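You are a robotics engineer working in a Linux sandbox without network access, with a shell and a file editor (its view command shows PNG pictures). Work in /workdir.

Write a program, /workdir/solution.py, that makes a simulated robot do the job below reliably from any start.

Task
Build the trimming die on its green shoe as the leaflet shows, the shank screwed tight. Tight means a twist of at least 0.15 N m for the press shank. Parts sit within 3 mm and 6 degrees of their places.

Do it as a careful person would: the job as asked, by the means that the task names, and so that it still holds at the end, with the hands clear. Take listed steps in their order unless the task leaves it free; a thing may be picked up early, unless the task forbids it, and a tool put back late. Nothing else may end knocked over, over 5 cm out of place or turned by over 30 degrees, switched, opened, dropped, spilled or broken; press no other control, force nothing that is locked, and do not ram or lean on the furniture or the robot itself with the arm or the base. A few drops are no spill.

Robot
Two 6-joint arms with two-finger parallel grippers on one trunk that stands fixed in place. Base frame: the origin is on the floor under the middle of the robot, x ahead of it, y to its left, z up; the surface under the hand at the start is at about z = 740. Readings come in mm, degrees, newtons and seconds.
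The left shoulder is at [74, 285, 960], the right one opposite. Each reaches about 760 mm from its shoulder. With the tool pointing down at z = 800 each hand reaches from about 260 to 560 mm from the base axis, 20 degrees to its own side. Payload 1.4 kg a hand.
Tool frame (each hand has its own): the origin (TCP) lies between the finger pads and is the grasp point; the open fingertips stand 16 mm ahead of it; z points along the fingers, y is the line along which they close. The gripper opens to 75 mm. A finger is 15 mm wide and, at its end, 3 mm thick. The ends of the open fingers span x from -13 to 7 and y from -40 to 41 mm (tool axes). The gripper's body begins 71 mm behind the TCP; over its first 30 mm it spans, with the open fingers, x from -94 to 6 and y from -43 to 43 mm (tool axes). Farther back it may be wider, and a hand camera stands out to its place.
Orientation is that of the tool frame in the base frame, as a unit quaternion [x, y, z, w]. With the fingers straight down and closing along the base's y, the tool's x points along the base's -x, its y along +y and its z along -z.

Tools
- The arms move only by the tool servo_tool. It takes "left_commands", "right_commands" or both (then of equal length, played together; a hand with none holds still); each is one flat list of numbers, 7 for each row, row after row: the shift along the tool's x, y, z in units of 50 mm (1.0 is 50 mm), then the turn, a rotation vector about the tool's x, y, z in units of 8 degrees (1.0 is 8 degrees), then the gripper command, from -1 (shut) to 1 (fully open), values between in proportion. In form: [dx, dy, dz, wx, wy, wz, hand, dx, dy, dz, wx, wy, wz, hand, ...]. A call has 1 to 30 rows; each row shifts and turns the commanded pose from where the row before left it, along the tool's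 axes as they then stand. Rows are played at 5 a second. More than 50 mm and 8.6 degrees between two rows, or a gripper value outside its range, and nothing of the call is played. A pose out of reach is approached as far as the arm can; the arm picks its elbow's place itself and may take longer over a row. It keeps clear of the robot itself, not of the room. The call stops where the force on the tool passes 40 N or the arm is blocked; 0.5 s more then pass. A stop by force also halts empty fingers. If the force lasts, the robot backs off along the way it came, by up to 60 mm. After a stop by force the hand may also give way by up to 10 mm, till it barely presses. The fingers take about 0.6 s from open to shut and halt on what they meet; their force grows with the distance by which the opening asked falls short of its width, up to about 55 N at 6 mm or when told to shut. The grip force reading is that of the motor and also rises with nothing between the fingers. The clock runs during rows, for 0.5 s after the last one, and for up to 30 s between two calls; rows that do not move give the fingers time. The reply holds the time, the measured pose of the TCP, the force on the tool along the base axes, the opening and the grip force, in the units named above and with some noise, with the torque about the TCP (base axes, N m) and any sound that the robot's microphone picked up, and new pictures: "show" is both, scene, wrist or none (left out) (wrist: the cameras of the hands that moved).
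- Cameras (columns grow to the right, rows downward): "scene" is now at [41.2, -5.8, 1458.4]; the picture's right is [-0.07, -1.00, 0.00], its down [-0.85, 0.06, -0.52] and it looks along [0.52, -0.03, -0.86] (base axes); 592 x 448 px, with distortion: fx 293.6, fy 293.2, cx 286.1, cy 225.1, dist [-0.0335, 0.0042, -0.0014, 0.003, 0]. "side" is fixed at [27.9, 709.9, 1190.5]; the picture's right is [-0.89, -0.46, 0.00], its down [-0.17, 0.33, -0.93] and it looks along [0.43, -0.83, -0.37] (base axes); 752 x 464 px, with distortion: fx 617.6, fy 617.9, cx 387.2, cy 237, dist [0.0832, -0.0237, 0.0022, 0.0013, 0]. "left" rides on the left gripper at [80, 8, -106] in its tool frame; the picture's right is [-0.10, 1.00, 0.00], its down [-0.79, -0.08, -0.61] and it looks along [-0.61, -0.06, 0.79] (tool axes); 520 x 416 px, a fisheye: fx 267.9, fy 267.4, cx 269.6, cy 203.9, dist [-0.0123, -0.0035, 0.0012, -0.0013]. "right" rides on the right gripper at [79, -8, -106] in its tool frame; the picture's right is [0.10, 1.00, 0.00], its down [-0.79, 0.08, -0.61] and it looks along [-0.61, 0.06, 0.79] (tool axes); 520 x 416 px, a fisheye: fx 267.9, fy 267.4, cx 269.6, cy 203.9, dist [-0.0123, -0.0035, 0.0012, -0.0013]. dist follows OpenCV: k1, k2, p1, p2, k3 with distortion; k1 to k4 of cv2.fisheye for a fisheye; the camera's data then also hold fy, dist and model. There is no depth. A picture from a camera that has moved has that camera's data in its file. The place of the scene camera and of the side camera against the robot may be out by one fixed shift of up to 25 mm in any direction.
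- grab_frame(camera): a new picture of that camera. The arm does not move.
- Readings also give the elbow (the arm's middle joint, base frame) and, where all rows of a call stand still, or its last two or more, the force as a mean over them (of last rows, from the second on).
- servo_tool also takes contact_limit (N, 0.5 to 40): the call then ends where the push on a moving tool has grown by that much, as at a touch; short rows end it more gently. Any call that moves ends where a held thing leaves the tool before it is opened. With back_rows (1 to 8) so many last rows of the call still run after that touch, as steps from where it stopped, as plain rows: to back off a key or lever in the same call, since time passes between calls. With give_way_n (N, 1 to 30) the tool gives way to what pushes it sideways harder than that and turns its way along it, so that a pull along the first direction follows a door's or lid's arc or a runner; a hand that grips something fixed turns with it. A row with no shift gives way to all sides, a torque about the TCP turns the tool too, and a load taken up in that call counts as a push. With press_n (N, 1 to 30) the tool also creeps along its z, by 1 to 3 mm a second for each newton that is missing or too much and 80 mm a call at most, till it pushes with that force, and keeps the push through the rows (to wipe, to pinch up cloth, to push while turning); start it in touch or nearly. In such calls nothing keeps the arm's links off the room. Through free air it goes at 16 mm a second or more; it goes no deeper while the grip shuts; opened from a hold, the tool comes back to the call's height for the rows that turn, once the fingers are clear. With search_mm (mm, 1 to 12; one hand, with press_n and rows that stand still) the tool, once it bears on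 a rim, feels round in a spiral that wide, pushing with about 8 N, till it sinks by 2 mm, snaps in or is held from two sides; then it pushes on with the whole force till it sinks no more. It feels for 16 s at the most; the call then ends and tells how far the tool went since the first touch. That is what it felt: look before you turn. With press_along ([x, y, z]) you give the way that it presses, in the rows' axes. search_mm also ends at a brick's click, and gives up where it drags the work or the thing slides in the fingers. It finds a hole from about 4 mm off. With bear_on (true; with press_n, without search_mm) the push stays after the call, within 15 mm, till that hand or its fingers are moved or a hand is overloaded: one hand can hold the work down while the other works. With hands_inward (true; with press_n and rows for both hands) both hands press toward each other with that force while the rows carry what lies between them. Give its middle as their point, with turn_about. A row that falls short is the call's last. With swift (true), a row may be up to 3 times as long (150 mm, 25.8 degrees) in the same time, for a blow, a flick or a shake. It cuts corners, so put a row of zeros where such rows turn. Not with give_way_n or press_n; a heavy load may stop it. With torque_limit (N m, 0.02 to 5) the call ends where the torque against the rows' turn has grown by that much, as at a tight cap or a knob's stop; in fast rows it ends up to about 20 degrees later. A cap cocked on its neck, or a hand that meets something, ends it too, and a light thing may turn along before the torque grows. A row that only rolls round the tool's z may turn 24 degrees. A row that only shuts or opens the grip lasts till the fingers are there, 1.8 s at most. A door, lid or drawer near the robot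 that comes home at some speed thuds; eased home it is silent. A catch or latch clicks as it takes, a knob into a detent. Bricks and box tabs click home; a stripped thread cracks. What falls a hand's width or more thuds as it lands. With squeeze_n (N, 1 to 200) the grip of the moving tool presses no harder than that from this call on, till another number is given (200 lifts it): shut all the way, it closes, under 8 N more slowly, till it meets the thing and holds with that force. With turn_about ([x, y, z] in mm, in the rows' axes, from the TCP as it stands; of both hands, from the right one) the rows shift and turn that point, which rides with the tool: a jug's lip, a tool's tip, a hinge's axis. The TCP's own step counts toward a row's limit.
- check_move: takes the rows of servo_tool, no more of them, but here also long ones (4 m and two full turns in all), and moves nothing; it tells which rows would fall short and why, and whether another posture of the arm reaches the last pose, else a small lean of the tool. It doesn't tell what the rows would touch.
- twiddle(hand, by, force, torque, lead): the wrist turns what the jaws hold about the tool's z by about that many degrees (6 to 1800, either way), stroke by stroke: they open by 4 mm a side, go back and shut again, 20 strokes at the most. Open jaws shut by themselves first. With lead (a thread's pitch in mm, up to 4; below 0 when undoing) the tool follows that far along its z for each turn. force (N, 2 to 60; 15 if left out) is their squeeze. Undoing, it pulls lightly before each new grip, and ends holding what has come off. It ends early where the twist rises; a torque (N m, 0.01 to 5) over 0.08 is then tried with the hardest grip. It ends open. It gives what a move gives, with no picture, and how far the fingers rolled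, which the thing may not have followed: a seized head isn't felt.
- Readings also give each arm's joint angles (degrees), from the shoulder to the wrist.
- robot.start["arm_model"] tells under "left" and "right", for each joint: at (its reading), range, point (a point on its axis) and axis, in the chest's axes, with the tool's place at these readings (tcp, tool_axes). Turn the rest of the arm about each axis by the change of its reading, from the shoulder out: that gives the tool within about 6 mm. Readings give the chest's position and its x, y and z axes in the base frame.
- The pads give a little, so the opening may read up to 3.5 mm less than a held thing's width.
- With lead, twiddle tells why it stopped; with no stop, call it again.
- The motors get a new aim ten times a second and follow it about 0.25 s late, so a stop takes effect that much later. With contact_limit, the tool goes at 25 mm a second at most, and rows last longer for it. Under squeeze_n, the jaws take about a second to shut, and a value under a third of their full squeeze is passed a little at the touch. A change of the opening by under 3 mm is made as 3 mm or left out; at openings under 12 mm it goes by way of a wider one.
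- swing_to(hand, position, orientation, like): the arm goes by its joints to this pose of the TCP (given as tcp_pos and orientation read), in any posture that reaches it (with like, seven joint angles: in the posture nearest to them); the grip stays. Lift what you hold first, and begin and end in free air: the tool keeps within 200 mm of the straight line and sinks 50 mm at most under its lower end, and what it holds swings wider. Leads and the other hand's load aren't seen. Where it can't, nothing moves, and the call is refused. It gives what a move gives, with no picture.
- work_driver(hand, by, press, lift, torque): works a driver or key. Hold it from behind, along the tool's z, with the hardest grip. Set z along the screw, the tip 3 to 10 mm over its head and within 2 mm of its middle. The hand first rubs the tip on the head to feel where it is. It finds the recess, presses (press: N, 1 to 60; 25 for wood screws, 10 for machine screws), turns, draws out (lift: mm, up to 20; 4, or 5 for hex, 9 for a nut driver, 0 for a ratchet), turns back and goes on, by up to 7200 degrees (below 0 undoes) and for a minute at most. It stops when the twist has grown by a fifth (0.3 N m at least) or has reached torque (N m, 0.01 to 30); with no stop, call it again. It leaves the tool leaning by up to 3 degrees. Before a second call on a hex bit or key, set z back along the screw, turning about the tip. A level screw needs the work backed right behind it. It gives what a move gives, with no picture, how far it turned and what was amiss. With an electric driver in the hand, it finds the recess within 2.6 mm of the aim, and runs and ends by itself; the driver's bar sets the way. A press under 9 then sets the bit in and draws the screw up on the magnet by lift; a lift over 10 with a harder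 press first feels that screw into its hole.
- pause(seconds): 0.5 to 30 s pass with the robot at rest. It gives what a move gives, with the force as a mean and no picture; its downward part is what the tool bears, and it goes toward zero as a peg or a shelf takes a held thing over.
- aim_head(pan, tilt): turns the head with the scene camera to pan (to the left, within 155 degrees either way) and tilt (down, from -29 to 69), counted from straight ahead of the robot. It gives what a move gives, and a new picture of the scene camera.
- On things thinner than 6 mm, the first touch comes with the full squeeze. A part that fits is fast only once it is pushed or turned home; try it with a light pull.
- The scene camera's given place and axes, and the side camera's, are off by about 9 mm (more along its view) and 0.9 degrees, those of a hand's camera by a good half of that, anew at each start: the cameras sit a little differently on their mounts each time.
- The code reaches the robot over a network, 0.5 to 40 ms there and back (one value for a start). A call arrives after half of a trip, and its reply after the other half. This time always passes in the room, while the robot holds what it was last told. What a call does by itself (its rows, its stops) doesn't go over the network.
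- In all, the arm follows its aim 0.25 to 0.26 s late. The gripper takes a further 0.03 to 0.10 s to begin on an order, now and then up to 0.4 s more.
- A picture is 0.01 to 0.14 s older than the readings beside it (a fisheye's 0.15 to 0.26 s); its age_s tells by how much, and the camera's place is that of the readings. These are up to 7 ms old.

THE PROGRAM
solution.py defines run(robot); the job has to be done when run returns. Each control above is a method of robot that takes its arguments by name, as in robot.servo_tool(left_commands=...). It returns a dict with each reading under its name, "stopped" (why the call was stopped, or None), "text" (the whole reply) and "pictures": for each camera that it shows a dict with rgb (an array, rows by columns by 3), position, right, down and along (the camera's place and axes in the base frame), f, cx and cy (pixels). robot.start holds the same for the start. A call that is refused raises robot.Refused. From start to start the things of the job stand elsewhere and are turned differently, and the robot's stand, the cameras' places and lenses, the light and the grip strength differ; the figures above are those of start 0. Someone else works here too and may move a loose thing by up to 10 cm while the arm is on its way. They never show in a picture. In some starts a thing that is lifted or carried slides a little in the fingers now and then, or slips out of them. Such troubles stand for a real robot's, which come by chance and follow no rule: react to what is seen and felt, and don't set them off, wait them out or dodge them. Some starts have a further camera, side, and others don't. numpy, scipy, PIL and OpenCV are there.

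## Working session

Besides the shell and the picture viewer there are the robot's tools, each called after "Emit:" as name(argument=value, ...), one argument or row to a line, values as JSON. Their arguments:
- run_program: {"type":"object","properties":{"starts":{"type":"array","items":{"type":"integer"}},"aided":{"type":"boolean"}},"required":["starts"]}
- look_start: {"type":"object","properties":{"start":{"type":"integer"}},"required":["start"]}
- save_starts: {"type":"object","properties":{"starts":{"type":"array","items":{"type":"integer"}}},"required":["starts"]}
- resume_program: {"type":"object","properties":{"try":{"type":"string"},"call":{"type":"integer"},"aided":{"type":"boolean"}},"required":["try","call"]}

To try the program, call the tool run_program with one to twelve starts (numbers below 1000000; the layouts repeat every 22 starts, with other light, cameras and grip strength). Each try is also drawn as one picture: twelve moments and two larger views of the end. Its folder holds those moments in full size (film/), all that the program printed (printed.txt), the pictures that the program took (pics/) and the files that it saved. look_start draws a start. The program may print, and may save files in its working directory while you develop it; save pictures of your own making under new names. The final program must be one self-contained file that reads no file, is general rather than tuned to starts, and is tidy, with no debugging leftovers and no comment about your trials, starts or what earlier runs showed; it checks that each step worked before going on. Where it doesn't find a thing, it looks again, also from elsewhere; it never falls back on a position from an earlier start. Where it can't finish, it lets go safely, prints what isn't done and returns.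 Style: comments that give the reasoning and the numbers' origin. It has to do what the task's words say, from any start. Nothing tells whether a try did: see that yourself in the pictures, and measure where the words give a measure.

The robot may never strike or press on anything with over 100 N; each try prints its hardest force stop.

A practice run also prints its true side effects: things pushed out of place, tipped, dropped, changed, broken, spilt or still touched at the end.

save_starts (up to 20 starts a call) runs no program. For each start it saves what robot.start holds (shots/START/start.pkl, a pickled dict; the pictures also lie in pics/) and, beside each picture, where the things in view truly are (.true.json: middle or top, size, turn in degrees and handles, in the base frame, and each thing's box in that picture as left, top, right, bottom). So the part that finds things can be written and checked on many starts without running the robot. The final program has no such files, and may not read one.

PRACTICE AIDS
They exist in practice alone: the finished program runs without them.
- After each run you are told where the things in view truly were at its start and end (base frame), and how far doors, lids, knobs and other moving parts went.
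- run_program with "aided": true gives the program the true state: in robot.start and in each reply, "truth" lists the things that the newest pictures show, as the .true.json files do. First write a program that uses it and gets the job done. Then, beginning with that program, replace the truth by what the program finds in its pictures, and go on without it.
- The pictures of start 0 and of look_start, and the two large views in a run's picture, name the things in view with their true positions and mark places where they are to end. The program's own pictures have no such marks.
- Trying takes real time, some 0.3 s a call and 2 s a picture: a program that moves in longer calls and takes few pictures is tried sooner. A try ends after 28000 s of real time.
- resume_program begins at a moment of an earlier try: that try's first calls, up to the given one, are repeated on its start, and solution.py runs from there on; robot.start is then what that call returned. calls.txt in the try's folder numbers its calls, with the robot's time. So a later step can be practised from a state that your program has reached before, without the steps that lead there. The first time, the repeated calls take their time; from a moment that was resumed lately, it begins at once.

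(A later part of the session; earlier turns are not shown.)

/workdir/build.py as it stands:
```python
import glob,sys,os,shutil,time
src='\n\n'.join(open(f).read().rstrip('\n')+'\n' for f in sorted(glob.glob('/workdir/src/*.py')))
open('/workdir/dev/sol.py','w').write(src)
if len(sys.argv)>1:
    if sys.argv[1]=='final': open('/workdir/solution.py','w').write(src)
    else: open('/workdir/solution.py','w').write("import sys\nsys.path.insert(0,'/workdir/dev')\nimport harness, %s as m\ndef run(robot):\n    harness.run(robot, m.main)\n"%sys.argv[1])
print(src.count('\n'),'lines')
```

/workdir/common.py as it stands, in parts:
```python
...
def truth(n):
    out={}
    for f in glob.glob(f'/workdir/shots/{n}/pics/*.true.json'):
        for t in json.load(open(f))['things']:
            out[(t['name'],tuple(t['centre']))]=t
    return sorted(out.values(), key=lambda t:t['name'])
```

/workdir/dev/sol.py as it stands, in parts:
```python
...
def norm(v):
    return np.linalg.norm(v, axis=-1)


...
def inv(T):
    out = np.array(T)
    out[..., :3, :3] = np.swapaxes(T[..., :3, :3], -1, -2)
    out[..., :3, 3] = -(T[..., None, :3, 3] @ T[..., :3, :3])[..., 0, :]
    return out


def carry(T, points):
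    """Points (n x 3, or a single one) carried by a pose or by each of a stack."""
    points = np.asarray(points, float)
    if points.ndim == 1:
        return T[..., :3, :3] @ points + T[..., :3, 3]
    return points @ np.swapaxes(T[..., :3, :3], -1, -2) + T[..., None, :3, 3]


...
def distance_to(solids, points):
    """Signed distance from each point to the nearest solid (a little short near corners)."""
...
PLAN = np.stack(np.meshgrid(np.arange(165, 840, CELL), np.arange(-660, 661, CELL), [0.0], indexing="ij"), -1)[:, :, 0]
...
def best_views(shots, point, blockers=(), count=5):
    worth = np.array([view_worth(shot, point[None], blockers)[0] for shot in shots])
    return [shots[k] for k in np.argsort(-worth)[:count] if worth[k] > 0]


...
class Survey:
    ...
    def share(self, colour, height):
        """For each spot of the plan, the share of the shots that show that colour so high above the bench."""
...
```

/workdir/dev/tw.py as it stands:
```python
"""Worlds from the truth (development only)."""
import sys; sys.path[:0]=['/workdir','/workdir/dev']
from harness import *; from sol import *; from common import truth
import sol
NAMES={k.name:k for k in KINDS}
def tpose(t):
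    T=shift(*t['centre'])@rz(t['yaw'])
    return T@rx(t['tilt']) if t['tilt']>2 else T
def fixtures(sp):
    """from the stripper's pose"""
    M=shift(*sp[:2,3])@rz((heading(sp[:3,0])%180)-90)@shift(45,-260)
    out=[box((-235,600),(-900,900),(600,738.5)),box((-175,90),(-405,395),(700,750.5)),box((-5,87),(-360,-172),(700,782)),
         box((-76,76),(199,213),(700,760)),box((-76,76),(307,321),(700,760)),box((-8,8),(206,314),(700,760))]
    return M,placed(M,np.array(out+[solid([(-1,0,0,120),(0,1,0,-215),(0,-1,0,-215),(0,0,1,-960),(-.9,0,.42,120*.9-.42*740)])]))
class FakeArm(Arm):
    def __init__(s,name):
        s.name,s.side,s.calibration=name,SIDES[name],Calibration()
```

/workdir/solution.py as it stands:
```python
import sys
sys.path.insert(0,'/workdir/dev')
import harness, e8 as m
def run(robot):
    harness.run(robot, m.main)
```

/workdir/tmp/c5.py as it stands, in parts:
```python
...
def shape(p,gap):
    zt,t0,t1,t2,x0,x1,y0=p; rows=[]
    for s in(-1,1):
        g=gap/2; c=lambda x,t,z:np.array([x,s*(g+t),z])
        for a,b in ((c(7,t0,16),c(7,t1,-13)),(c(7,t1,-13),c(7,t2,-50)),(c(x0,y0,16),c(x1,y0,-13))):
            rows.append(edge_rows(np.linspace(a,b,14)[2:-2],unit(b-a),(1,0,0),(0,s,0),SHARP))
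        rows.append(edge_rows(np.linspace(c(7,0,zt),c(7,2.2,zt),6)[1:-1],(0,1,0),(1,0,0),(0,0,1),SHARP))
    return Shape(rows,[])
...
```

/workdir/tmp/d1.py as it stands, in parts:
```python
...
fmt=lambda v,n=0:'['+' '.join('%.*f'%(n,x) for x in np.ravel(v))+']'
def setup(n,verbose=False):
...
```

```bash
cd /workdir && cat tmp/d1.py tmp/d2.py dev/data.py dev/survey.py dev/e8.py par.sh; cat tmp/p1.py; cat dev/ck.py dev/harness.py dev/tr.py
```

```text
import sys; sys.path[:0]=['/workdir/dev']
from tw import *; from data import *; from ck import deg
fmt=lambda v,n=0:'['+' '.join('%.*f'%(n,x) for x in np.ravel(v))+']'
def setup(n,verbose=False):
    S=shots(n); sc=scene(n); shoe=DATA[n]['shoe']; bl=placed(shoe,SHOE.solids)
    f0=Fit([sc],SHOE,find_green(sc,SHOE,SHOE_TOP,np.arange(0,180,6),(88,99)),spread(9,9,3,1,1,5))
    T=find_green(sc,MAT,MAT_TOP,np.arange(-24,25,3),(55,85)); T=shift(*(shoe-f0.T)[:2,3])@T; f=Fit(S[::2],MAT,T,spread(9,9,.1,.01,.01,2),bl); mat=f.T
    spots=carry(mat,[(x,y,0) for x in range(-120,121,12) for y in range(-390,391,12)]); greens={}
    for side in(1,-1): greens[side]=np.median(np.vstack([sample(chroma(s.rgb),s.pixel(spots[view_worth(s,spots,bl)>0])) for s in S if s.taken[0]==side]),0)
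    sv=Survey(S,mat,greens,bl); L=carry(inv(mat),PLAN)
    l=sv.fixture(LEAFLET,'grey',6,np.arange(-20,21,4),(L[...,0]>120),spread(10,30,.1,.01,.5,3))
    on=(abs(L[...,:2])<MAT_HALF-30).all(-1)
    r=sv.fixture(RACK,'wood',22,np.arange(-90,270,10),on,spread(4,4,.5,.01,.01,5))
    if verbose: print(n,'shoe %.2f'%f0.score,fmt(f0.T[:2,3]-shoe[:2,3]),'mat %.2f'%f.score,fmt(deg(inv(T)@mat)[[0,1,5]]),'leaf %.2f'%l.score,fmt(deg(inv(mat)@l.T)[[0,1,4,5]]),'rack %.2f'%r.score,fmt(deg(inv(mat)@r.T)[[0,1,2,5]]),flush=True)
    bl=np.concatenate([bl,placed(l.T,LEAFLET.solids),placed(r.T,RACK.solids)])
    for s in S: s.ignore(placed(l.T,LEAFLET.solids))
    return Survey(S,mat,greens,bl),L
if __name__=='__main__':
    for n in map(int,sys.argv[1:]): t0=time.time(); setup(n,True)
    print(time.time()-t0)
import sys; sys.path[:0]=['/workdir/tmp']
from d1 import *
for n in map(int,sys.argv[1:]):
    t0=time.time(); sv,L=setup(n,True); tr=truth(n); allowed=L[...,0]>-134-85; others=np.zeros((0,FACES,4)); res={}
    for kind in (PLATE,STRIPPER,COLLAR,SPRING,BUSH,PUNCH,BLOCK,SHANK,PILLAR,PIN):
        cnt=len(kind.seats); F=sv.candidates(kind,cnt,others,allowed)
        tt=[(np.array(t['centre']),t['tilt']) for t in tr if t['name']==kind.name]
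        if kind is PUNCH: tt=[(np.r_[PUNCH_AT[n],np.nan],-1)]
        if kind is SHANK: tt=[(np.r_[SHANK_AT[n],np.nan],90)]
        if kind is PLATE: tt=[(carry(sv.mat,(86,260,13)),0)]
        line=''; got=[]; worst=None
        for f in F:
            if any(norm(f.T[:3,3]-g.T[:3,3])<14 for g in got): continue
            d=[norm(np.nan_to_num(f.T[:3,3]-t[0])) for t in tt]; k=np.argmin(d) if d else 0; ok=bool(d) and d[k]<(20 if kind in(PUNCH,SHANK) else 6)
            if len(got)<cnt:
                got.append(f); tl=angle(f.T[:3,2],UP); bad=not ok or (tt[k][1]>=0 and min(abs(tl-tt[k][1]),abs(180-tl-tt[k][1]) if kind.flips else 99)>5)
                line+=' %.2f/%.2f'%(f.score,f.contrast)+('!!(%s t%.0f d%.0f/%s)'%(fmt(f.T[:3,3]),tl,d[k] if d else -1,tt[k][1] if d else '') if bad else '')
            elif worst is None: worst=f; line+=' | %.2f/%.2f%s'%(f.score,f.contrast,'+' if ok else '')
        res[kind.name]=[(f.T,f.score,f.contrast) for f in got]
        others=np.concatenate([others]+[placed(f.T,kind.shape.solids) for f in got]); print('   %2d %-14s'%(n,kind.name),line,'MISSING' if len(got)<cnt else '')
    print('   time %.0f'%(time.time()-t0),flush=True); pickle.dump((res,sv.mat,sv.blockers),open('/workdir/tmp/det%d.pkl'%n,'wb'))
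import sys; sys.path[:0]=['/workdir','/workdir/dev']
from harness import *; from sol import *; from common import *; from mont import mont
DATA=pickle.load(open('/workdir/tmp/survey.pkl','rb'))
def shots(n,tag=None):
    out=[]
    for s in DATA[n]['shots']:
        if tag and s['tag']!=tag: continue
        p=dict(s['pic']); p['file']=os.path.join('/workdir',p['file']); sh=Shot(rgb(p),s['T']); mask_gripper(sh,s['mount'],s['gap']); sh.taken=(1 if 'left' in p['file'] else -1,); out.append(sh)
    return out
def scene(n):
    folder='/workdir/'+DATA[n]['shots'][0]['pic']['file'].split('/pics')[0]
    return Shot(rgb([r['pictures']['scene'] for _,_,r in records(folder)[1:] if 'scene' in r['pictures']][0]))
def gam(im,g=.7): return np.ascontiguousarray((255*(im[:,:,::-1]/255.)**g).astype(np.uint8))
def mosaic(S,z=755,cell=1.5):
    g=np.stack(np.meshgrid(np.arange(150,830,cell),np.arange(-620,620,cell),[z],indexing='ij'),-1)[:,:,0]; best=np.zeros(g.shape[:2]); im=np.zeros(g.shape,np.uint8)
    for s in S:
        u=s.pixel(g); v=s.T[:3,3]-g; w=(sample(s.free,u)>0)*(v[...,2]/norm(v))**6/norm(v); m=w>best; im[m]=sample(s.rgb,u)[m]; best[m]=w[m]
    return gam(im[::-1,::-1])
def crop(sh,p,r=30,k=4,T=None):
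    u=sh.pixel(np.array([p],float))[0]; o=np.round(u).astype(int)-r
    im=cv2.warpAffine(sh.rgb,np.float32([[k,0,-o[0]*k+(k-1)/2],[0,k,-o[1]*k+(k-1)/2]]),(2*r*k,2*r*k),flags=cv2.INTER_CUBIC)
    return gam(im),lambda uv:np.round((uv-o)*k+(k-1)/2).astype(int)
def plan(S,T,w,h,res=.25,step=10,k=6,maxel=50):
    g=np.stack(np.meshgrid(np.arange(-w/2,w/2,res),np.arange(h/2,-h/2,-res),[0.]),-1)[:,:,0]; P=carry(T,g.reshape(-1,3)).reshape(g.shape); p=T[:3,3]
    c=[s for s in S if sample(s.free,s.pixel(P[::20,::20])).mean()>.9 and angle(s.T[:3,3]-p,T[:3,2])<maxel]; c.sort(key=lambda s:norm(s.T[:3,3]-p))
    im=gam(np.mean([cv2.remap(s.rgb,s.pixel(P).astype(np.float32),None,cv2.INTER_CUBIC) for s in c[:k]],0))
    for v in range(-int(w/2/step)*step,int(w/2)+1,step):
        x=int(round((v+w/2)/res)); im[::3,min(x,im.shape[1]-1)]=(0,0,255); cv2.putText(im,str(v),(x,10),0,.35,(0,0,255))
    for v in range(-int(h/2/step)*step,int(h/2)+1,step):
        y=int(round((h/2-v)/res)); im[min(y,im.shape[0]-1),::3]=(0,0,255); cv2.putText(im,str(v),(0,y),0,.35,(0,0,255))
    return im
def dims(make,p,items,iters=3,sig=3.):
    """items: (shot,T,cov). Sample count must not change with p."""
    p=np.array(p,float); p0=p.copy()
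    for it in range(iters):
        sh0=make(p); D=np.array([(make(p+v*1e-3).edges[:,:3]-sh0.edges[:,:3])/1e-3 for v in np.eye(len(p))]); D[abs(D)>30]=0
        sh0.edges=np.c_[sh0.edges,np.arange(len(sh0.edges))]
        H=np.eye(len(p))/np.square(sig); b=(p0-p)/np.square(sig); sc=[]
        for shot,T,cov in items:
            f=Fit([shot],sh0,T,cov)
            if f.score<.25: continue
            s=f.sights[0]; o,c=shot.nearest_edges(s.uv,s.normals,2); w=np.clip(c/.06,0,1)/(1+(o/.7)**2)/.5; sc.append(f.score)
            B=(D[:,s.edges[:,13].astype(int)]*s.slopes[:,:3]).sum(2).T*w[:,None]; A=s.slopes*w[:,None]; y=(o+s.slopes@step_of(inv(T)@f.T))*w
            K=np.linalg.inv(A.T@A+np.linalg.inv(cov)); H+=B.T@B-B.T@A@K@A.T@B; b+=B.T@y-B.T@A@K@A.T@y
        p+=np.linalg.solve(H,b)
    return p,len(sc),round(float(np.mean(sc)),2)
def near(S,p,k=5,el=65):
    p=np.array(p,float); c=[s for s in S if sample(s.free,s.pixel(p+np.array([[0,0,0],[15,15,0],[-15,15,0],[15,-15,0],[-15,-15,0]]))).all() and angle(s.T[:3,3]-p,UP)<el]
    return sorted(c,key=lambda s:norm(s.T[:3,3]-p))[:k]
def draw(shot,shape,T,r=30,k=4,blockers=()):
    im,m=crop(shot,carry(T,shape.edges[:,:3].mean(0)),r,k); s=Sight(shot,shape,T,blockers)
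    for u in m(s.uv): cv2.circle(im,tuple(u),1,(255,0,255),-1)
    return im
_P={1:(567,340,505,266),2:(518,206,633,87),3:(186,327,504,225),4:(497,378,369,385),6:(535,290,545,335),7:(338,334,416,335),8:(203,366,633,256),9:(457,364,703,255),10:(402,360,530,330),11:(457,335,620,372),12:(560,330,614,303),13:(548,376,561,135),14:(382,305,635,208),15:(361,335,692,372),16:(450,263,583,275),17:(377,306,653,102),18:(470,322,615,369),19:(508,335,571,372),20:(620,300,578,262),21:(488,300,391,265)}
PUNCH_AT={n:(829.5-1.5*p[1],619-1.5*p[0]) for n,p in _P.items()}; SHANK_AT={n:(829.5-1.5*p[3],619-1.5*p[2]) for n,p in _P.items()}
PUNCH_AT.update({0:(320,-12),5:(312,84)}); SHANK_AT.update({0:(574,-512),5:(364,-162)})
from harness import *; from sol import *
def main(robot):
    cal=Calibration(); arms=[Arm(robot,n,cal) for n in SIDES]
    park=np.array([-60,5,80,80,90,0.])
    for a in arms: a.follow([park])
    f=find_shoe(Shot(robot.aim_head(pan=0,tilt=58)['pictures']['scene'])); log('shoe',f.T[:3,3],heading(f.T[:3,0]),f.score)
    cal.set_shoe(f.T,15,2.5); S=cal.shoe()[:3,3]
    solids=np.array([box((-500,2000),(-2000,2000),(0,900)),box((S[0]+70,2000),(S[1]-220,S[1]+220),(0,975))]); balls=hand_balls(75)
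    states=[]
    def go(a,q):
        p=route(a,q,solids,balls)
        if p is None: log('no route'); return False
        if not a.follow(p,rest=3): log('STOP',a.reply['stopped'],a.reply['text'][-200:])
        return True
    def shoot(a,tag):
        s=a.shoot(); states.append((robot.n,a.name,tag,a.q.copy(),a.way.copy(),a.gap)); return s
    for a in arms:
        q,eyes=viewpoints(a,S,(200,430),25)
        ok=(arm_clearance(a,q,solids,balls)>15)&(angle(eyes-S,UP)<52)&(eyes[:,0]<S[0]+40); q,eyes=q[ok],eyes[ok]
        pick=[np.argmin(angle(eyes-S,UP)+abs(norm(eyes-S)-300)/5)]
        while len(pick)<8: pick.append(norm(q[:,None]-q[pick]).min(1).argmax())
        order=[pick.pop(0)]
        while pick: k=min(pick,key=lambda k:travel(q[k],q[order[-1]])); pick.remove(k); order.append(k)
        for i,k in enumerate(order):
            if not go(a,q[k]): continue
            if i==1: a.set_grip(20,rest=5)
            s=shoot(a,'cal'); r=cal.learn_from_fingers(a,s) if i<2 else None; s.T=a.camera(); f=cal.learn_from_shoe(a,s)
            log(a.name,i,r,'%.2f'%f.score,f.count,f.used,step_of(inv(cal.shoe())@f.T)[:3],'miss',a.joints()-q[k])
            if i==1: a.grip=1.
        for x,y,ex,ey in ((290,130,290,130),(290,430,290,430),(430,450,400,520),(600,450,520,470),(720,330,560,330),(560,200,500,230),(430,280,330,280),(400,20,380,60),(640,60,480,140)):
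            tgt=np.array([x,y*a.side,752.]); q,eyes=viewpoints(a,tgt,(280,380),12,3000)
            ok=arm_clearance(a,q,solids,balls)>15; q,eyes=q[ok],eyes[ok]
            if not len(q): log('none',x,y); continue
            k=np.argmin(norm(eyes-(ex,ey*a.side,1050))+.3*travel(q,a.q))
            if go(a,q[k]):
                s=shoot(a,'survey'); f=cal.learn_from_shoe(a,s); log(a.name,(x,y),eyes[k],'%.2f'%f.score,f.count,f.used)
        go(a,park)
    robot.grab_frame(camera='scene')
    pickle.dump((states,cal.x,cal.P),open('states.pkl','wb')); print('shoe',cal.x[-3:])
from tr import *
def tr(job,*names):
    for t in job.robot.last.get('truth',[]):
        if any(n in t['name'] for n in names): log('      TRUE',t['name'],t['centre'],t['size'],t['yaw'],t['tilt'],t['foot_top_z'],{k:v for k,v in t.items() if k not in('name','centre','size','yaw','tilt','foot_top_z','box')})
def screw(job,m):
    a,p,u,g=m.source.arm,job.held,m.target,m.grip; S=lambda:job.calibration.shoe()@u.seat
    k=u.like(g); hi,span=k*15,u.strokes[g,k]; g2=(u.best+SHANK.costs).argmin(); k2=u.like(g2)
    log('strokes',span,'best',u.strokes[g2,k2],fmt(SHANK.grips[g2][:3,3]),angle(SHANK.grips[g2][:3,2],-UP))
    job.go(a,raised(a,shift(z=20)@S()@rz(hi)@inv(job.in_hand),14)); job.refit(a,p,spread(1,1,1,1,1,1))
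    job.bring(a,shift(z=20)@S()@rz(hi),.25,2,free=True); job.bring(a,shift(z=11)@S()@rz(hi),.1); job.bring(a,shift(z=10)@S()@rz(hi),.1,push=3); job.bring(a,shift(z=9)@S()@rz(hi),.1,push=6)
    job.refit(a,p,spread(1,1,1,1,1,1)); tr(job,'shank')
    z=(job.held_pose(a)-S())[2,3]; G=inv(job.in_hand)
    for i in range(15):
        if i:
            a.load=(0,np.zeros(3)); job.held=None; p.T=shift(z=z)@S(); a.set_opening(36); a.glide(a.tool(),.2,3,free=False)
            if i==1:
                a.glide(a.tool()@shift(z=-45),.4,2); G=SHANK.grips[g2]; hi,span=k2*15,u.strokes[g2,k2]; job.go(a,a.joints_for(p.T@rz(hi)@G@shift(z=-45))); job.refit(a,p,spread(1,1,3,3,3,0)); tr(job,'shank'); save(job,'shank on'); a.glide(p.T@rz(hi)@G,.2,2)
            else: a.follow(a.joints_for(p.T@rz(np.linspace(hi-span,hi,12))@G),1,2)
            a.grip=-1; a.play([],5,squeeze_n=38 if i<13 else 200); job.held=p; job.in_hand=inv(G); z=(job.held_pose(a)-S())[2,3]
        z=max(z,0); a.load=(1.2-3,job.in_hand[:3,3]); t=np.linspace(0,1,12)
        ok=a.follow(a.joints_for(shift(z=z-t*span/360*1.5)@S()@rz(hi-span*t)@G),.8,2,free=False)
        z1=(job.held_pose(a)-S())[2,3]; log('      >> stroke',i,span,'z %.1f -> %.1f'%(z,z1),'Tq',fmt(a.reply[a.name+'_torque'],2),'gap',a.gap,a.reply[a.name+'_finger_force'],[(k,v) for k,v in a.reply.items() if not any(w in k for w in('left','right','clock','text','pict','chest','head','stop','truth'))]); z=z1
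        if not ok: break
    job.release(a,40); job.parts[-1].T=S(); S=job.calibration.shoe(); out=[]
    for a in job.arms:
        job.take_turn(a); a.set_opening(75)
        for tgt in ((0,0,95),(76*a.side*np.sign(S[1,0]),0,72)):
            tgt=carry(S,tgt); q,eyes=viewpoints(a,tgt,(130,170),10,6000); ok=arm_clearance(a,q,job.solids(),hand_balls(75))>12; q,eyes=q[ok],eyes[ok]
            k=np.argmax(angle(eyes-tgt,UP)*(eyes[:,0]<tgt[0]-40)); job.go(a,q[k]); s=job.look(a); tr(job,'shank','bush','punch'); out.append((s.picture,s.T,s.free,tgt,job.calibration.shoe())); log('view',angle(eyes-tgt,UP)[k])
    pickle.dump(out,open('close.pkl','wb')); job.go(a,PARK); job.robot.aim_head(pan=0,tilt=58)
def main(robot):
    job=restore(robot); JOB[0]=job
    if not hasattr(job,'bench'):
        M,fix=fixtures(tpose([t for t in truth(1) if 'stripper' in t['name']][0])); job.fixtures=fix[2:]; job.bench=np.concatenate([BODY,fix[:2]]); job.mat=M@shift(-42.5,-5,752)
        for p in job.parts:
            if p.kind in(BUSH,PUNCH): p.seat=shift(z=2)@p.seat
    job.look(job.arms[1]); tr(job,'punch','shank','bush','spring')
    a=job.arms[1]; b=[p for p in job.parts if p.kind is BUSH]; b.sort(key=lambda p:-p.T[1,3]); b=b[0]
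    top=b.T[:3,3]+(-11.5,0,9); top[2]=865; edge=np.array([5,0,15.]); T=moved_to(tilted(0,38),top)@shift(*-edge); a=job.arms[0]; job.take_turn(a); a.set_opening(3)
    job.go(a,a.joints_for(shift(z=30)@T)); a.glide(T,.1,1,free=False)
    for push in(4,12,20,25,2): a.load=(-push,edge); a.glide(shift(z=-2)@T,.1,2,free=False)
    a.load=(0,edge); a.glide(shift(z=40)@T,.3,2); job.look(a); tr(job,'bush')
    for i in range(3):
        m=job.plan(SHANK); G=SHANK.grips[m.grip]; log('PICK shank',m.source.arm.name,'cost %.1f'%m.cost,'grip',fmt(G[:3,3]),'pitch %.0f'%angle(G[:3,2],-UP),'to',fmt(m.target.poses[0][:3,3]))
        job.pick(m)
        if m.target.seat is not None: return screw(job,m)
        job.set_down(m); tr(job,'shank'); save(job,'set down')
#!/bin/bash
# par.sh script n...: runs the script on halves of the arguments
s=$1; shift; a=("$@"); [ $# = 0 ] && a=($(seq 0 21)); h=$(( (${#a[@]}+1)/2 ))
python3 $s "${a[@]:0:h}" > tmp/o1.txt 2>&1 & python3 $s "${a[@]:h}" > tmp/o2.txt 2>&1; wait; cat tmp/o1.txt tmp/o2.txt
import sys; sys.path[:0]=['/workdir/dev']
from tw import *; from data import PUNCH_AT,SHANK_AT
import sol
arms=[FakeArm(n) for n in SIDES]; rng=np.random.default_rng(0)
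print([(k.name,len(k.grips),len(k.outer_balls)) for k in KINDS])
for n in map(int,sys.argv[1:]):
    tr=truth(n); t0=time.time()
    sh=[t for t in tr if t['name']=='die shoe'][0]; S=shift(*sh['centre'][:2],784)@rz(sh['yaw'])
    parts=[Part(NAMES[t['name']],tpose(t)) for t in tr if t['name'] in NAMES and t['name']!='punch plate']
    sp=[p for p in parts if p.kind is STRIPPER][0].T; M,fix=fixtures(sp); mat=M@shift(-42.5,-5,752)
    parts.append(Part(PLATE,M@shift(45,260,765)@rz(90)))
    lev=lambda p: 752 if (abs(carry(inv(mat),(*p,0))[:2])<MAT_HALF).all() else 740
    parts.append(Part(PUNCH,shift(*PUNCH_AT[n],lev(PUNCH_AT[n]))@rz(rng.uniform(0,360))@PUNCH.rests[n in(0,5)]))
    parts.append(Part(SHANK,shift(*SHANK_AT[n],lev(SHANK_AT[n]))@rz(rng.uniform(0,360))@SHANK.rests[1]))
    bench=np.concatenate([BODY,fix[:2]]); fix=np.concatenate([fix[2:],placed(S,SHOE.solids)]); line=''
    for kind in KINDS:
        seats_=list(kind.seats); line+=' |'+kind.name.split()[-1][:4]
        for it in range(9):
            loose=[p for p in parts if p.kind is kind and p.seat is None]
            if not loose or not seats_: break
            th=lambda *w: np.concatenate([fix]+[o.solids() for o in parts if o not in w])
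            m=next_move(arms,kind,[(p,th(p)) for p in loose],[(s,S@s) for s in seats_],mat,bench,th(*loose[:len(loose)==1]))
            if m is None:
                p=loose[0]; info=[]
                for a in arms:
                    u=Stances(a,kind,p.T,np.concatenate([bench,th(p)]),30,kind.likes); n0=np.isfinite(u.best).sum(); u.check(np.arange(len(u.best))); 
                    v=Stances(a,kind,shift(z=2)@S@seats_[0],np.concatenate([bench,th(p)]),kind.lead+10,kind.spins); n1=np.isfinite(v.best).sum(); v.check(np.arange(len(v.best))); info+=[(n0,np.isfinite(u.best).sum(),n1,np.isfinite(v.best).sum())]
                print('   ',n,kind.name,p.T[:3,3].round(),'yaw %.0f tilt %.0f'%(heading(p.T[:3,0]),angle(p.T[:3,2],UP)),np.ravel(info))
            if m is None: line+=' XX'; loose[0].seat=seats_.pop(0); loose[0].T=S@loose[0].seat; continue
            line+=' %s%.0f'%(m.source.arm.name[0],m.cost)
            if m.target.seat is None: m.part.T=m.target.poses[0]; line+='>'
            else: m.part.seat=m.target.seat; m.part.T=S@m.part.seat; seats_=[s for s in seats_ if s is not m.part.seat]
    print('%2d'%n,S[:2,3].round(),line,'%.0fs'%(time.time()-t0),flush=True)
"""Checkpoints for resume_program, and logging helpers."""
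from tw import *
import io
class Pk(pickle.Pickler):
    def persistent_id(s,o): return 'robot' if isinstance(o,(Rec,Replay)) else ('kind',o.name) if isinstance(o,Kind) else None
class Un(pickle.Unpickler):
    def persistent_load(s,i): return s.robot if i=='robot' else NAMES[i[1]]
BASE=0
def save(job,tag=''):
    n=BASE+job.robot.n; os.makedirs('ck',exist_ok=True)
    for a in job.arms: a.reply=strip(a.reply)
    Pk(open('ck/%03d_%.1f.pkl'%(n,job.robot.last['clock']),'wb')).dump(job); log('== checkpoint',n,tag,'t=%.0f'%job.robot.last['clock'])
def restore(robot,file=None):
    global BASE
    if file is None:
        if robot.start.get('clock',0)==0: return None
        folder,BASE=open('/workdir/dev/resume.txt').read().split(); BASE=int(BASE); file=glob.glob('/workdir/runs/%s/ck/%03d_*'%(folder,BASE))[0]
    u=Un(open(file,'rb')); u.robot=robot; return u.load()
def start_no(): return int(os.getcwd().split('start')[1].split('_')[0])
def deg(T): d=step_of(T); return np.r_[d[:3],np.degrees(d[3:])]
NPIC=[0]
def overlay(shot,items,tag=''):
    im=cv2.resize(np.ascontiguousarray((255*(shot.rgb[:,:,::-1]/255.)**.75).astype(np.uint8)),None,fx=2,fy=2,interpolation=cv2.INTER_CUBIC)
    for shape,T,bl,col in items:
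        for u in Sight(shot,shape,T,bl).uv: cv2.circle(im,tuple(np.round(u*2+.5).astype(int)),1,col,-1)
    cv2.putText(im,tag,(5,25),0,.8,(0,0,255),2); os.makedirs('ov',exist_ok=True); NPIC[0]+=1; cv2.imwrite('ov/%03d.jpg'%NPIC[0],im); return NPIC[0]
def truth_job(robot,cls=None):
    job=(cls or Job)(robot); tr=truth(start_no()%22)
    sh=[t for t in tr if t['name']=='die shoe'][0]; S=shift(*sh['centre'][:2],784)@rz(sh['yaw']%180)
    job.calibration.set_shoe(S,.3,.3)
    job.parts=[Part(NAMES[t['name']],tpose(t)) for t in tr if t['name'] in NAMES and t['name']!='punch plate']
    M,fix=fixtures([p for p in job.parts if p.kind is STRIPPER][0].T); job.parts.append(Part(PLATE,M@shift(45,260,765)@rz(90)))
    for a in job.arms: a.follow([PARK])
    job.fixtures=safe=np.array([box((-500,2000),(-2000,2000),(0,900)),box((S[0,3]+70,2000),(S[1,3]-220,S[1,3]+220),(0,975))])
    for a in job.arms: list(job.calibrate(a,safe))
    job.fixtures=fix[2:]; job.bench=np.concatenate([BODY,fix[:2]]); job.mat=M@shift(-42.5,-5,752); return job
import os
os.environ['OPENBLAS_NUM_THREADS']='1'
import pickle, glob, time, traceback, sys, numpy as np, cv2
np.set_printoptions(precision=2,suppress=True,linewidth=200)
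LOG=None
def log(*a):
    global LOG
    if LOG is None: LOG=open('log.txt','w')
    print(*a,file=LOG,flush=True)
def strip(r):
    r=dict(r); r['pictures']={c:{k:v for k,v in p.items() if k!='rgb'} for c,p in r.get('pictures',{}).items()}; return r
class Rec:
    def __init__(s,robot):
        s.robot=robot; s.start=robot.start; s.Refused=robot.Refused; s.n=0; s.f=open('log.pkl','wb'); s.last=robot.start
        pickle.dump(('start',{},robot.start),s.f)
    def __getattr__(s,name):
        if name.startswith('_'): raise AttributeError(name)
        def call(**k):
            r=getattr(s.robot,name)(**k); s.n+=1
            if 'clock' in r: s.last=r
            pickle.dump((name,k,strip(r)),s.f); s.f.flush(); return r
        return call
def records(folder):
    f=open(folder+'/log.pkl','rb'); out=[]
    try:
        while True: out.append(pickle.load(f))
    except (EOFError,pickle.UnpicklingError): pass
    files={c:[p for p in sorted(glob.glob(f'{folder}/pics/*_{c}.png'),key=lambda p:int(os.path.basename(p).split('_')[0])) if not os.path.basename(p).startswith('000_')] for c in('left','right','scene','side')}
    need={c:sum(c in r['pictures'] for n,k,r in out[1:]) for c in files}
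    for c in files: files[c]=files[c][len(files[c])-need[c]:]
    for n,k,r in out[1:]:
        for c,p in r['pictures'].items(): p['file']=files[c].pop(0)
    return out
def rgb(p):
    p=dict(p)
    if 'rgb' not in p: p['rgb']=cv2.imread(p['file'])[:,:,::-1].copy()
    return p
class Done(BaseException): pass
class Replay:
    class Refused(Exception): pass
    def __init__(s,folder,n=0):
        s.L=records(folder); s.start=s.L[0][2]; s.n=n; s.last=s.start
    def __getattr__(s,name):
        if name.startswith('_'): raise AttributeError(name)
        def call(**k):
            s.n+=1
            if s.n>=len(s.L) or s.L[s.n][0]!=name: raise Done('%d %s'%(s.n,name))
            r=dict(s.L[s.n][2]); r['pictures']={c:rgb(p) for c,p in r['pictures'].items()}
            if 'clock' in r: s.last=r
            return r
        return call
def run(robot,main):
    r=Rec(robot)
    try: main(r)
    except Exception: log(traceback.format_exc()); print(traceback.format_exc()[-600:])
    print('calls',r.n,'clock',r.last['clock'],'cpu %.0f'%time.process_time())
"""Logging by wrapping methods (development only)."""
from ck import *
import sol,inspect
JOB=[None]
def wrap(cls,name,after=None,before=None):
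    f=getattr(cls,name)
    def g(*a,**k):
        if before: before(*a,**k)
        r=f(*a,**k)
        if after: after(r,*a,**k)
        return r
    setattr(cls,name,g)
def fmt(v,n=1): return '['+' '.join('%.*f'%(n,x) for x in np.ravel(v))+']'
def roomstep(A,B):
    """B less A, along the room's axes"""
    return np.r_[B[:3,3]-A[:3,3],np.degrees(Rotation.from_matrix(B[:3,:3]@A[:3,:3].T).as_rotvec())]
def caller():
    return '/'.join([f.function for f in inspect.stack(0)[2:12] if f.filename.endswith('sol.py') and f.function not in('glide','follow','bring','<lambda>')][:1])
def after_follow(r,a,path,pace=1.,rest=0,free=True,**k):
    job=JOB[0]; H=job.in_hand if job and job.held else np.eye(4); T=a.tool()@H; goal=a.links(np.array(path[-1]))[6]@H
    S=inv(a.calibration.shoe())
    log('   %4d %5.0f'%(ck.BASE+a.robot.n,a.reply['clock']),a.name[0],'%-8s'%caller(),'at',fmt((S@T)[:3,3]),'miss',fmt(roomstep(S@goal,S@T)),'load %.0f'%a.load[0],'F',fmt(a.force,0),'gap %.1f'%a.gap,'' if r else 'STOP '+str(a.stop))
import ck
wrap(Arm,'follow',after_follow)
def after_locate(r,shots,shape,T,cov,blockers=(),**k):
    job=JOB[0]; shot=shots[-1]; name=[k.name for k in KINDS if k.shape is shape]
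    n=overlay(shot,[(shape,r[0],blockers,(255,0,255)),(SHOE,job.calibration.shoe(),job.solids(),(0,255,255))],caller()); S=inv(job.calibration.shoe())
    log('      fit',caller(),name,'pic',n,'shoe %.2f %d %s'%(shot.shoe.score,shot.shoe.count,shot.shoe.used),'score',fmt(r[2],2),'moved',fmt(roomstep(S@T,S@r[0])),'at',fmt((S@r[0])[:3,3]))
wrap(sol,'locate',after_locate)
```

```bash
cd /workdir && python3 build.py >/dev/null; cat > tmp/d3.py <<'EOF'
import sys; sys.path[:0]=['/workdir/tmp']
from d1 import *
ims=[]
for n,name in ((5,'dowel pin'),(10,'dowel pin'),(15,'guide pillar')):
    sv,L=setup(n); tr=truth(n)
    for t in tr:
        if t['name']!=name: continue
        c=np.array(t['centre']); i,j=np.unravel_index(norm(PLAN[...,:2]-c[:2]).argmin(),PLAN.shape[:2])
        hs=(6,18,30,42) if 'pin' in name else (42,66,90,114,126)
        print(n,c,fmt(carry(inv(sv.mat),c)),'grey',fmt([sv.share('grey',h)[i,j] for h in hs],2),'ring',fmt([sv.share('grey',h)[i-4:i+5:4,j-4:j+5:4].mean() for h in hs],2),'wood',fmt([sv.share('wood',h)[i,j] for h in hs],2),'d',fmt(distance_to(sv.blockers,c[None])), len(best_views(sv.shots,c,sv.blockers)))
    s=sv.share('grey',42 if 'pin' in name else 126); ims.append(cv2.resize((255*s[::-1,::-1]).astype(np.uint8),None,fx=2,fy=2))
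cv2.imwrite('tmp/a.png',np.vstack(ims))
EOF
python3 tmp/d3.py
```

```text
5 [329.  23. 762.] [-160 -108 10] grey [0.00 0.15 0.47 1.00] ring [0.05 0.07 0.10 0.12] wood [1.00 0.84 0.52 0.00] d [1000] 5
5 [ 689. -156.  762.] [200 -286 10] grey [0.00 0.02 0.00 0.84] ring [0.03 0.06 0.07 0.13] wood [0.87 0.88 0.88 0.12] d [1000] 5
5 [ 529. -255.  774.] [40 -385 22] grey [0.03 0.38 0.46 0.97] ring [0.04 0.06 0.07 0.11] wood [0.00 0.13 0.12 0.01] d [25] 5
5 [ 497. -119.  774.] [8 -249 22] grey [0.14 0.15 0.54 0.99] ring [0.04 0.06 0.11 0.11] wood [0.00 0.00 0.00 0.00] d [27] 5
10 [ 592. -160.  762.] [153 -240 10] grey [0.00 0.00 0.34 0.96] ring [0.03 0.03 0.07 0.11] wood [0.99 0.99 0.65 0.03] d [24] 5
10 [508. -71. 774.] [69 -151 22] grey [0.00 0.04 0.38 0.99] ring [0.02 0.07 0.12 0.12] wood [0.00 0.08 0.08 0.00] d [20] 5
10 [ 620. -192.  762.] [181 -272 10] grey [0.05 0.01 0.33 0.98] ring [0.03 0.07 0.07 0.11] wood [0.94 0.98 0.66 0.01] d [52] 5
10 [330. -54. 774.] [-109 -134 22] grey [0.09 0.41 0.68 1.00] ring [0.08 0.12 0.12 0.16] wood [0.00 0.00 0.00 0.00] d [1000] 5
15 [ 546. -285.  819.] [107 -214 67] grey [0.25 0.45 0.45 0.85 0.99] ring [0.08 0.12 0.19 0.24 0.20] wood [0.74 0.54 0.47 0.00 0.00] d [45] 5
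15 [ 546. -385.  819.] [106 -314 67] grey [0.00 0.00 0.11 0.22 0.98] ring [0.00 0.01 0.08 0.18 0.32] wood [0.99 0.99 0.86 0.75 0.00] d [45] 5
```

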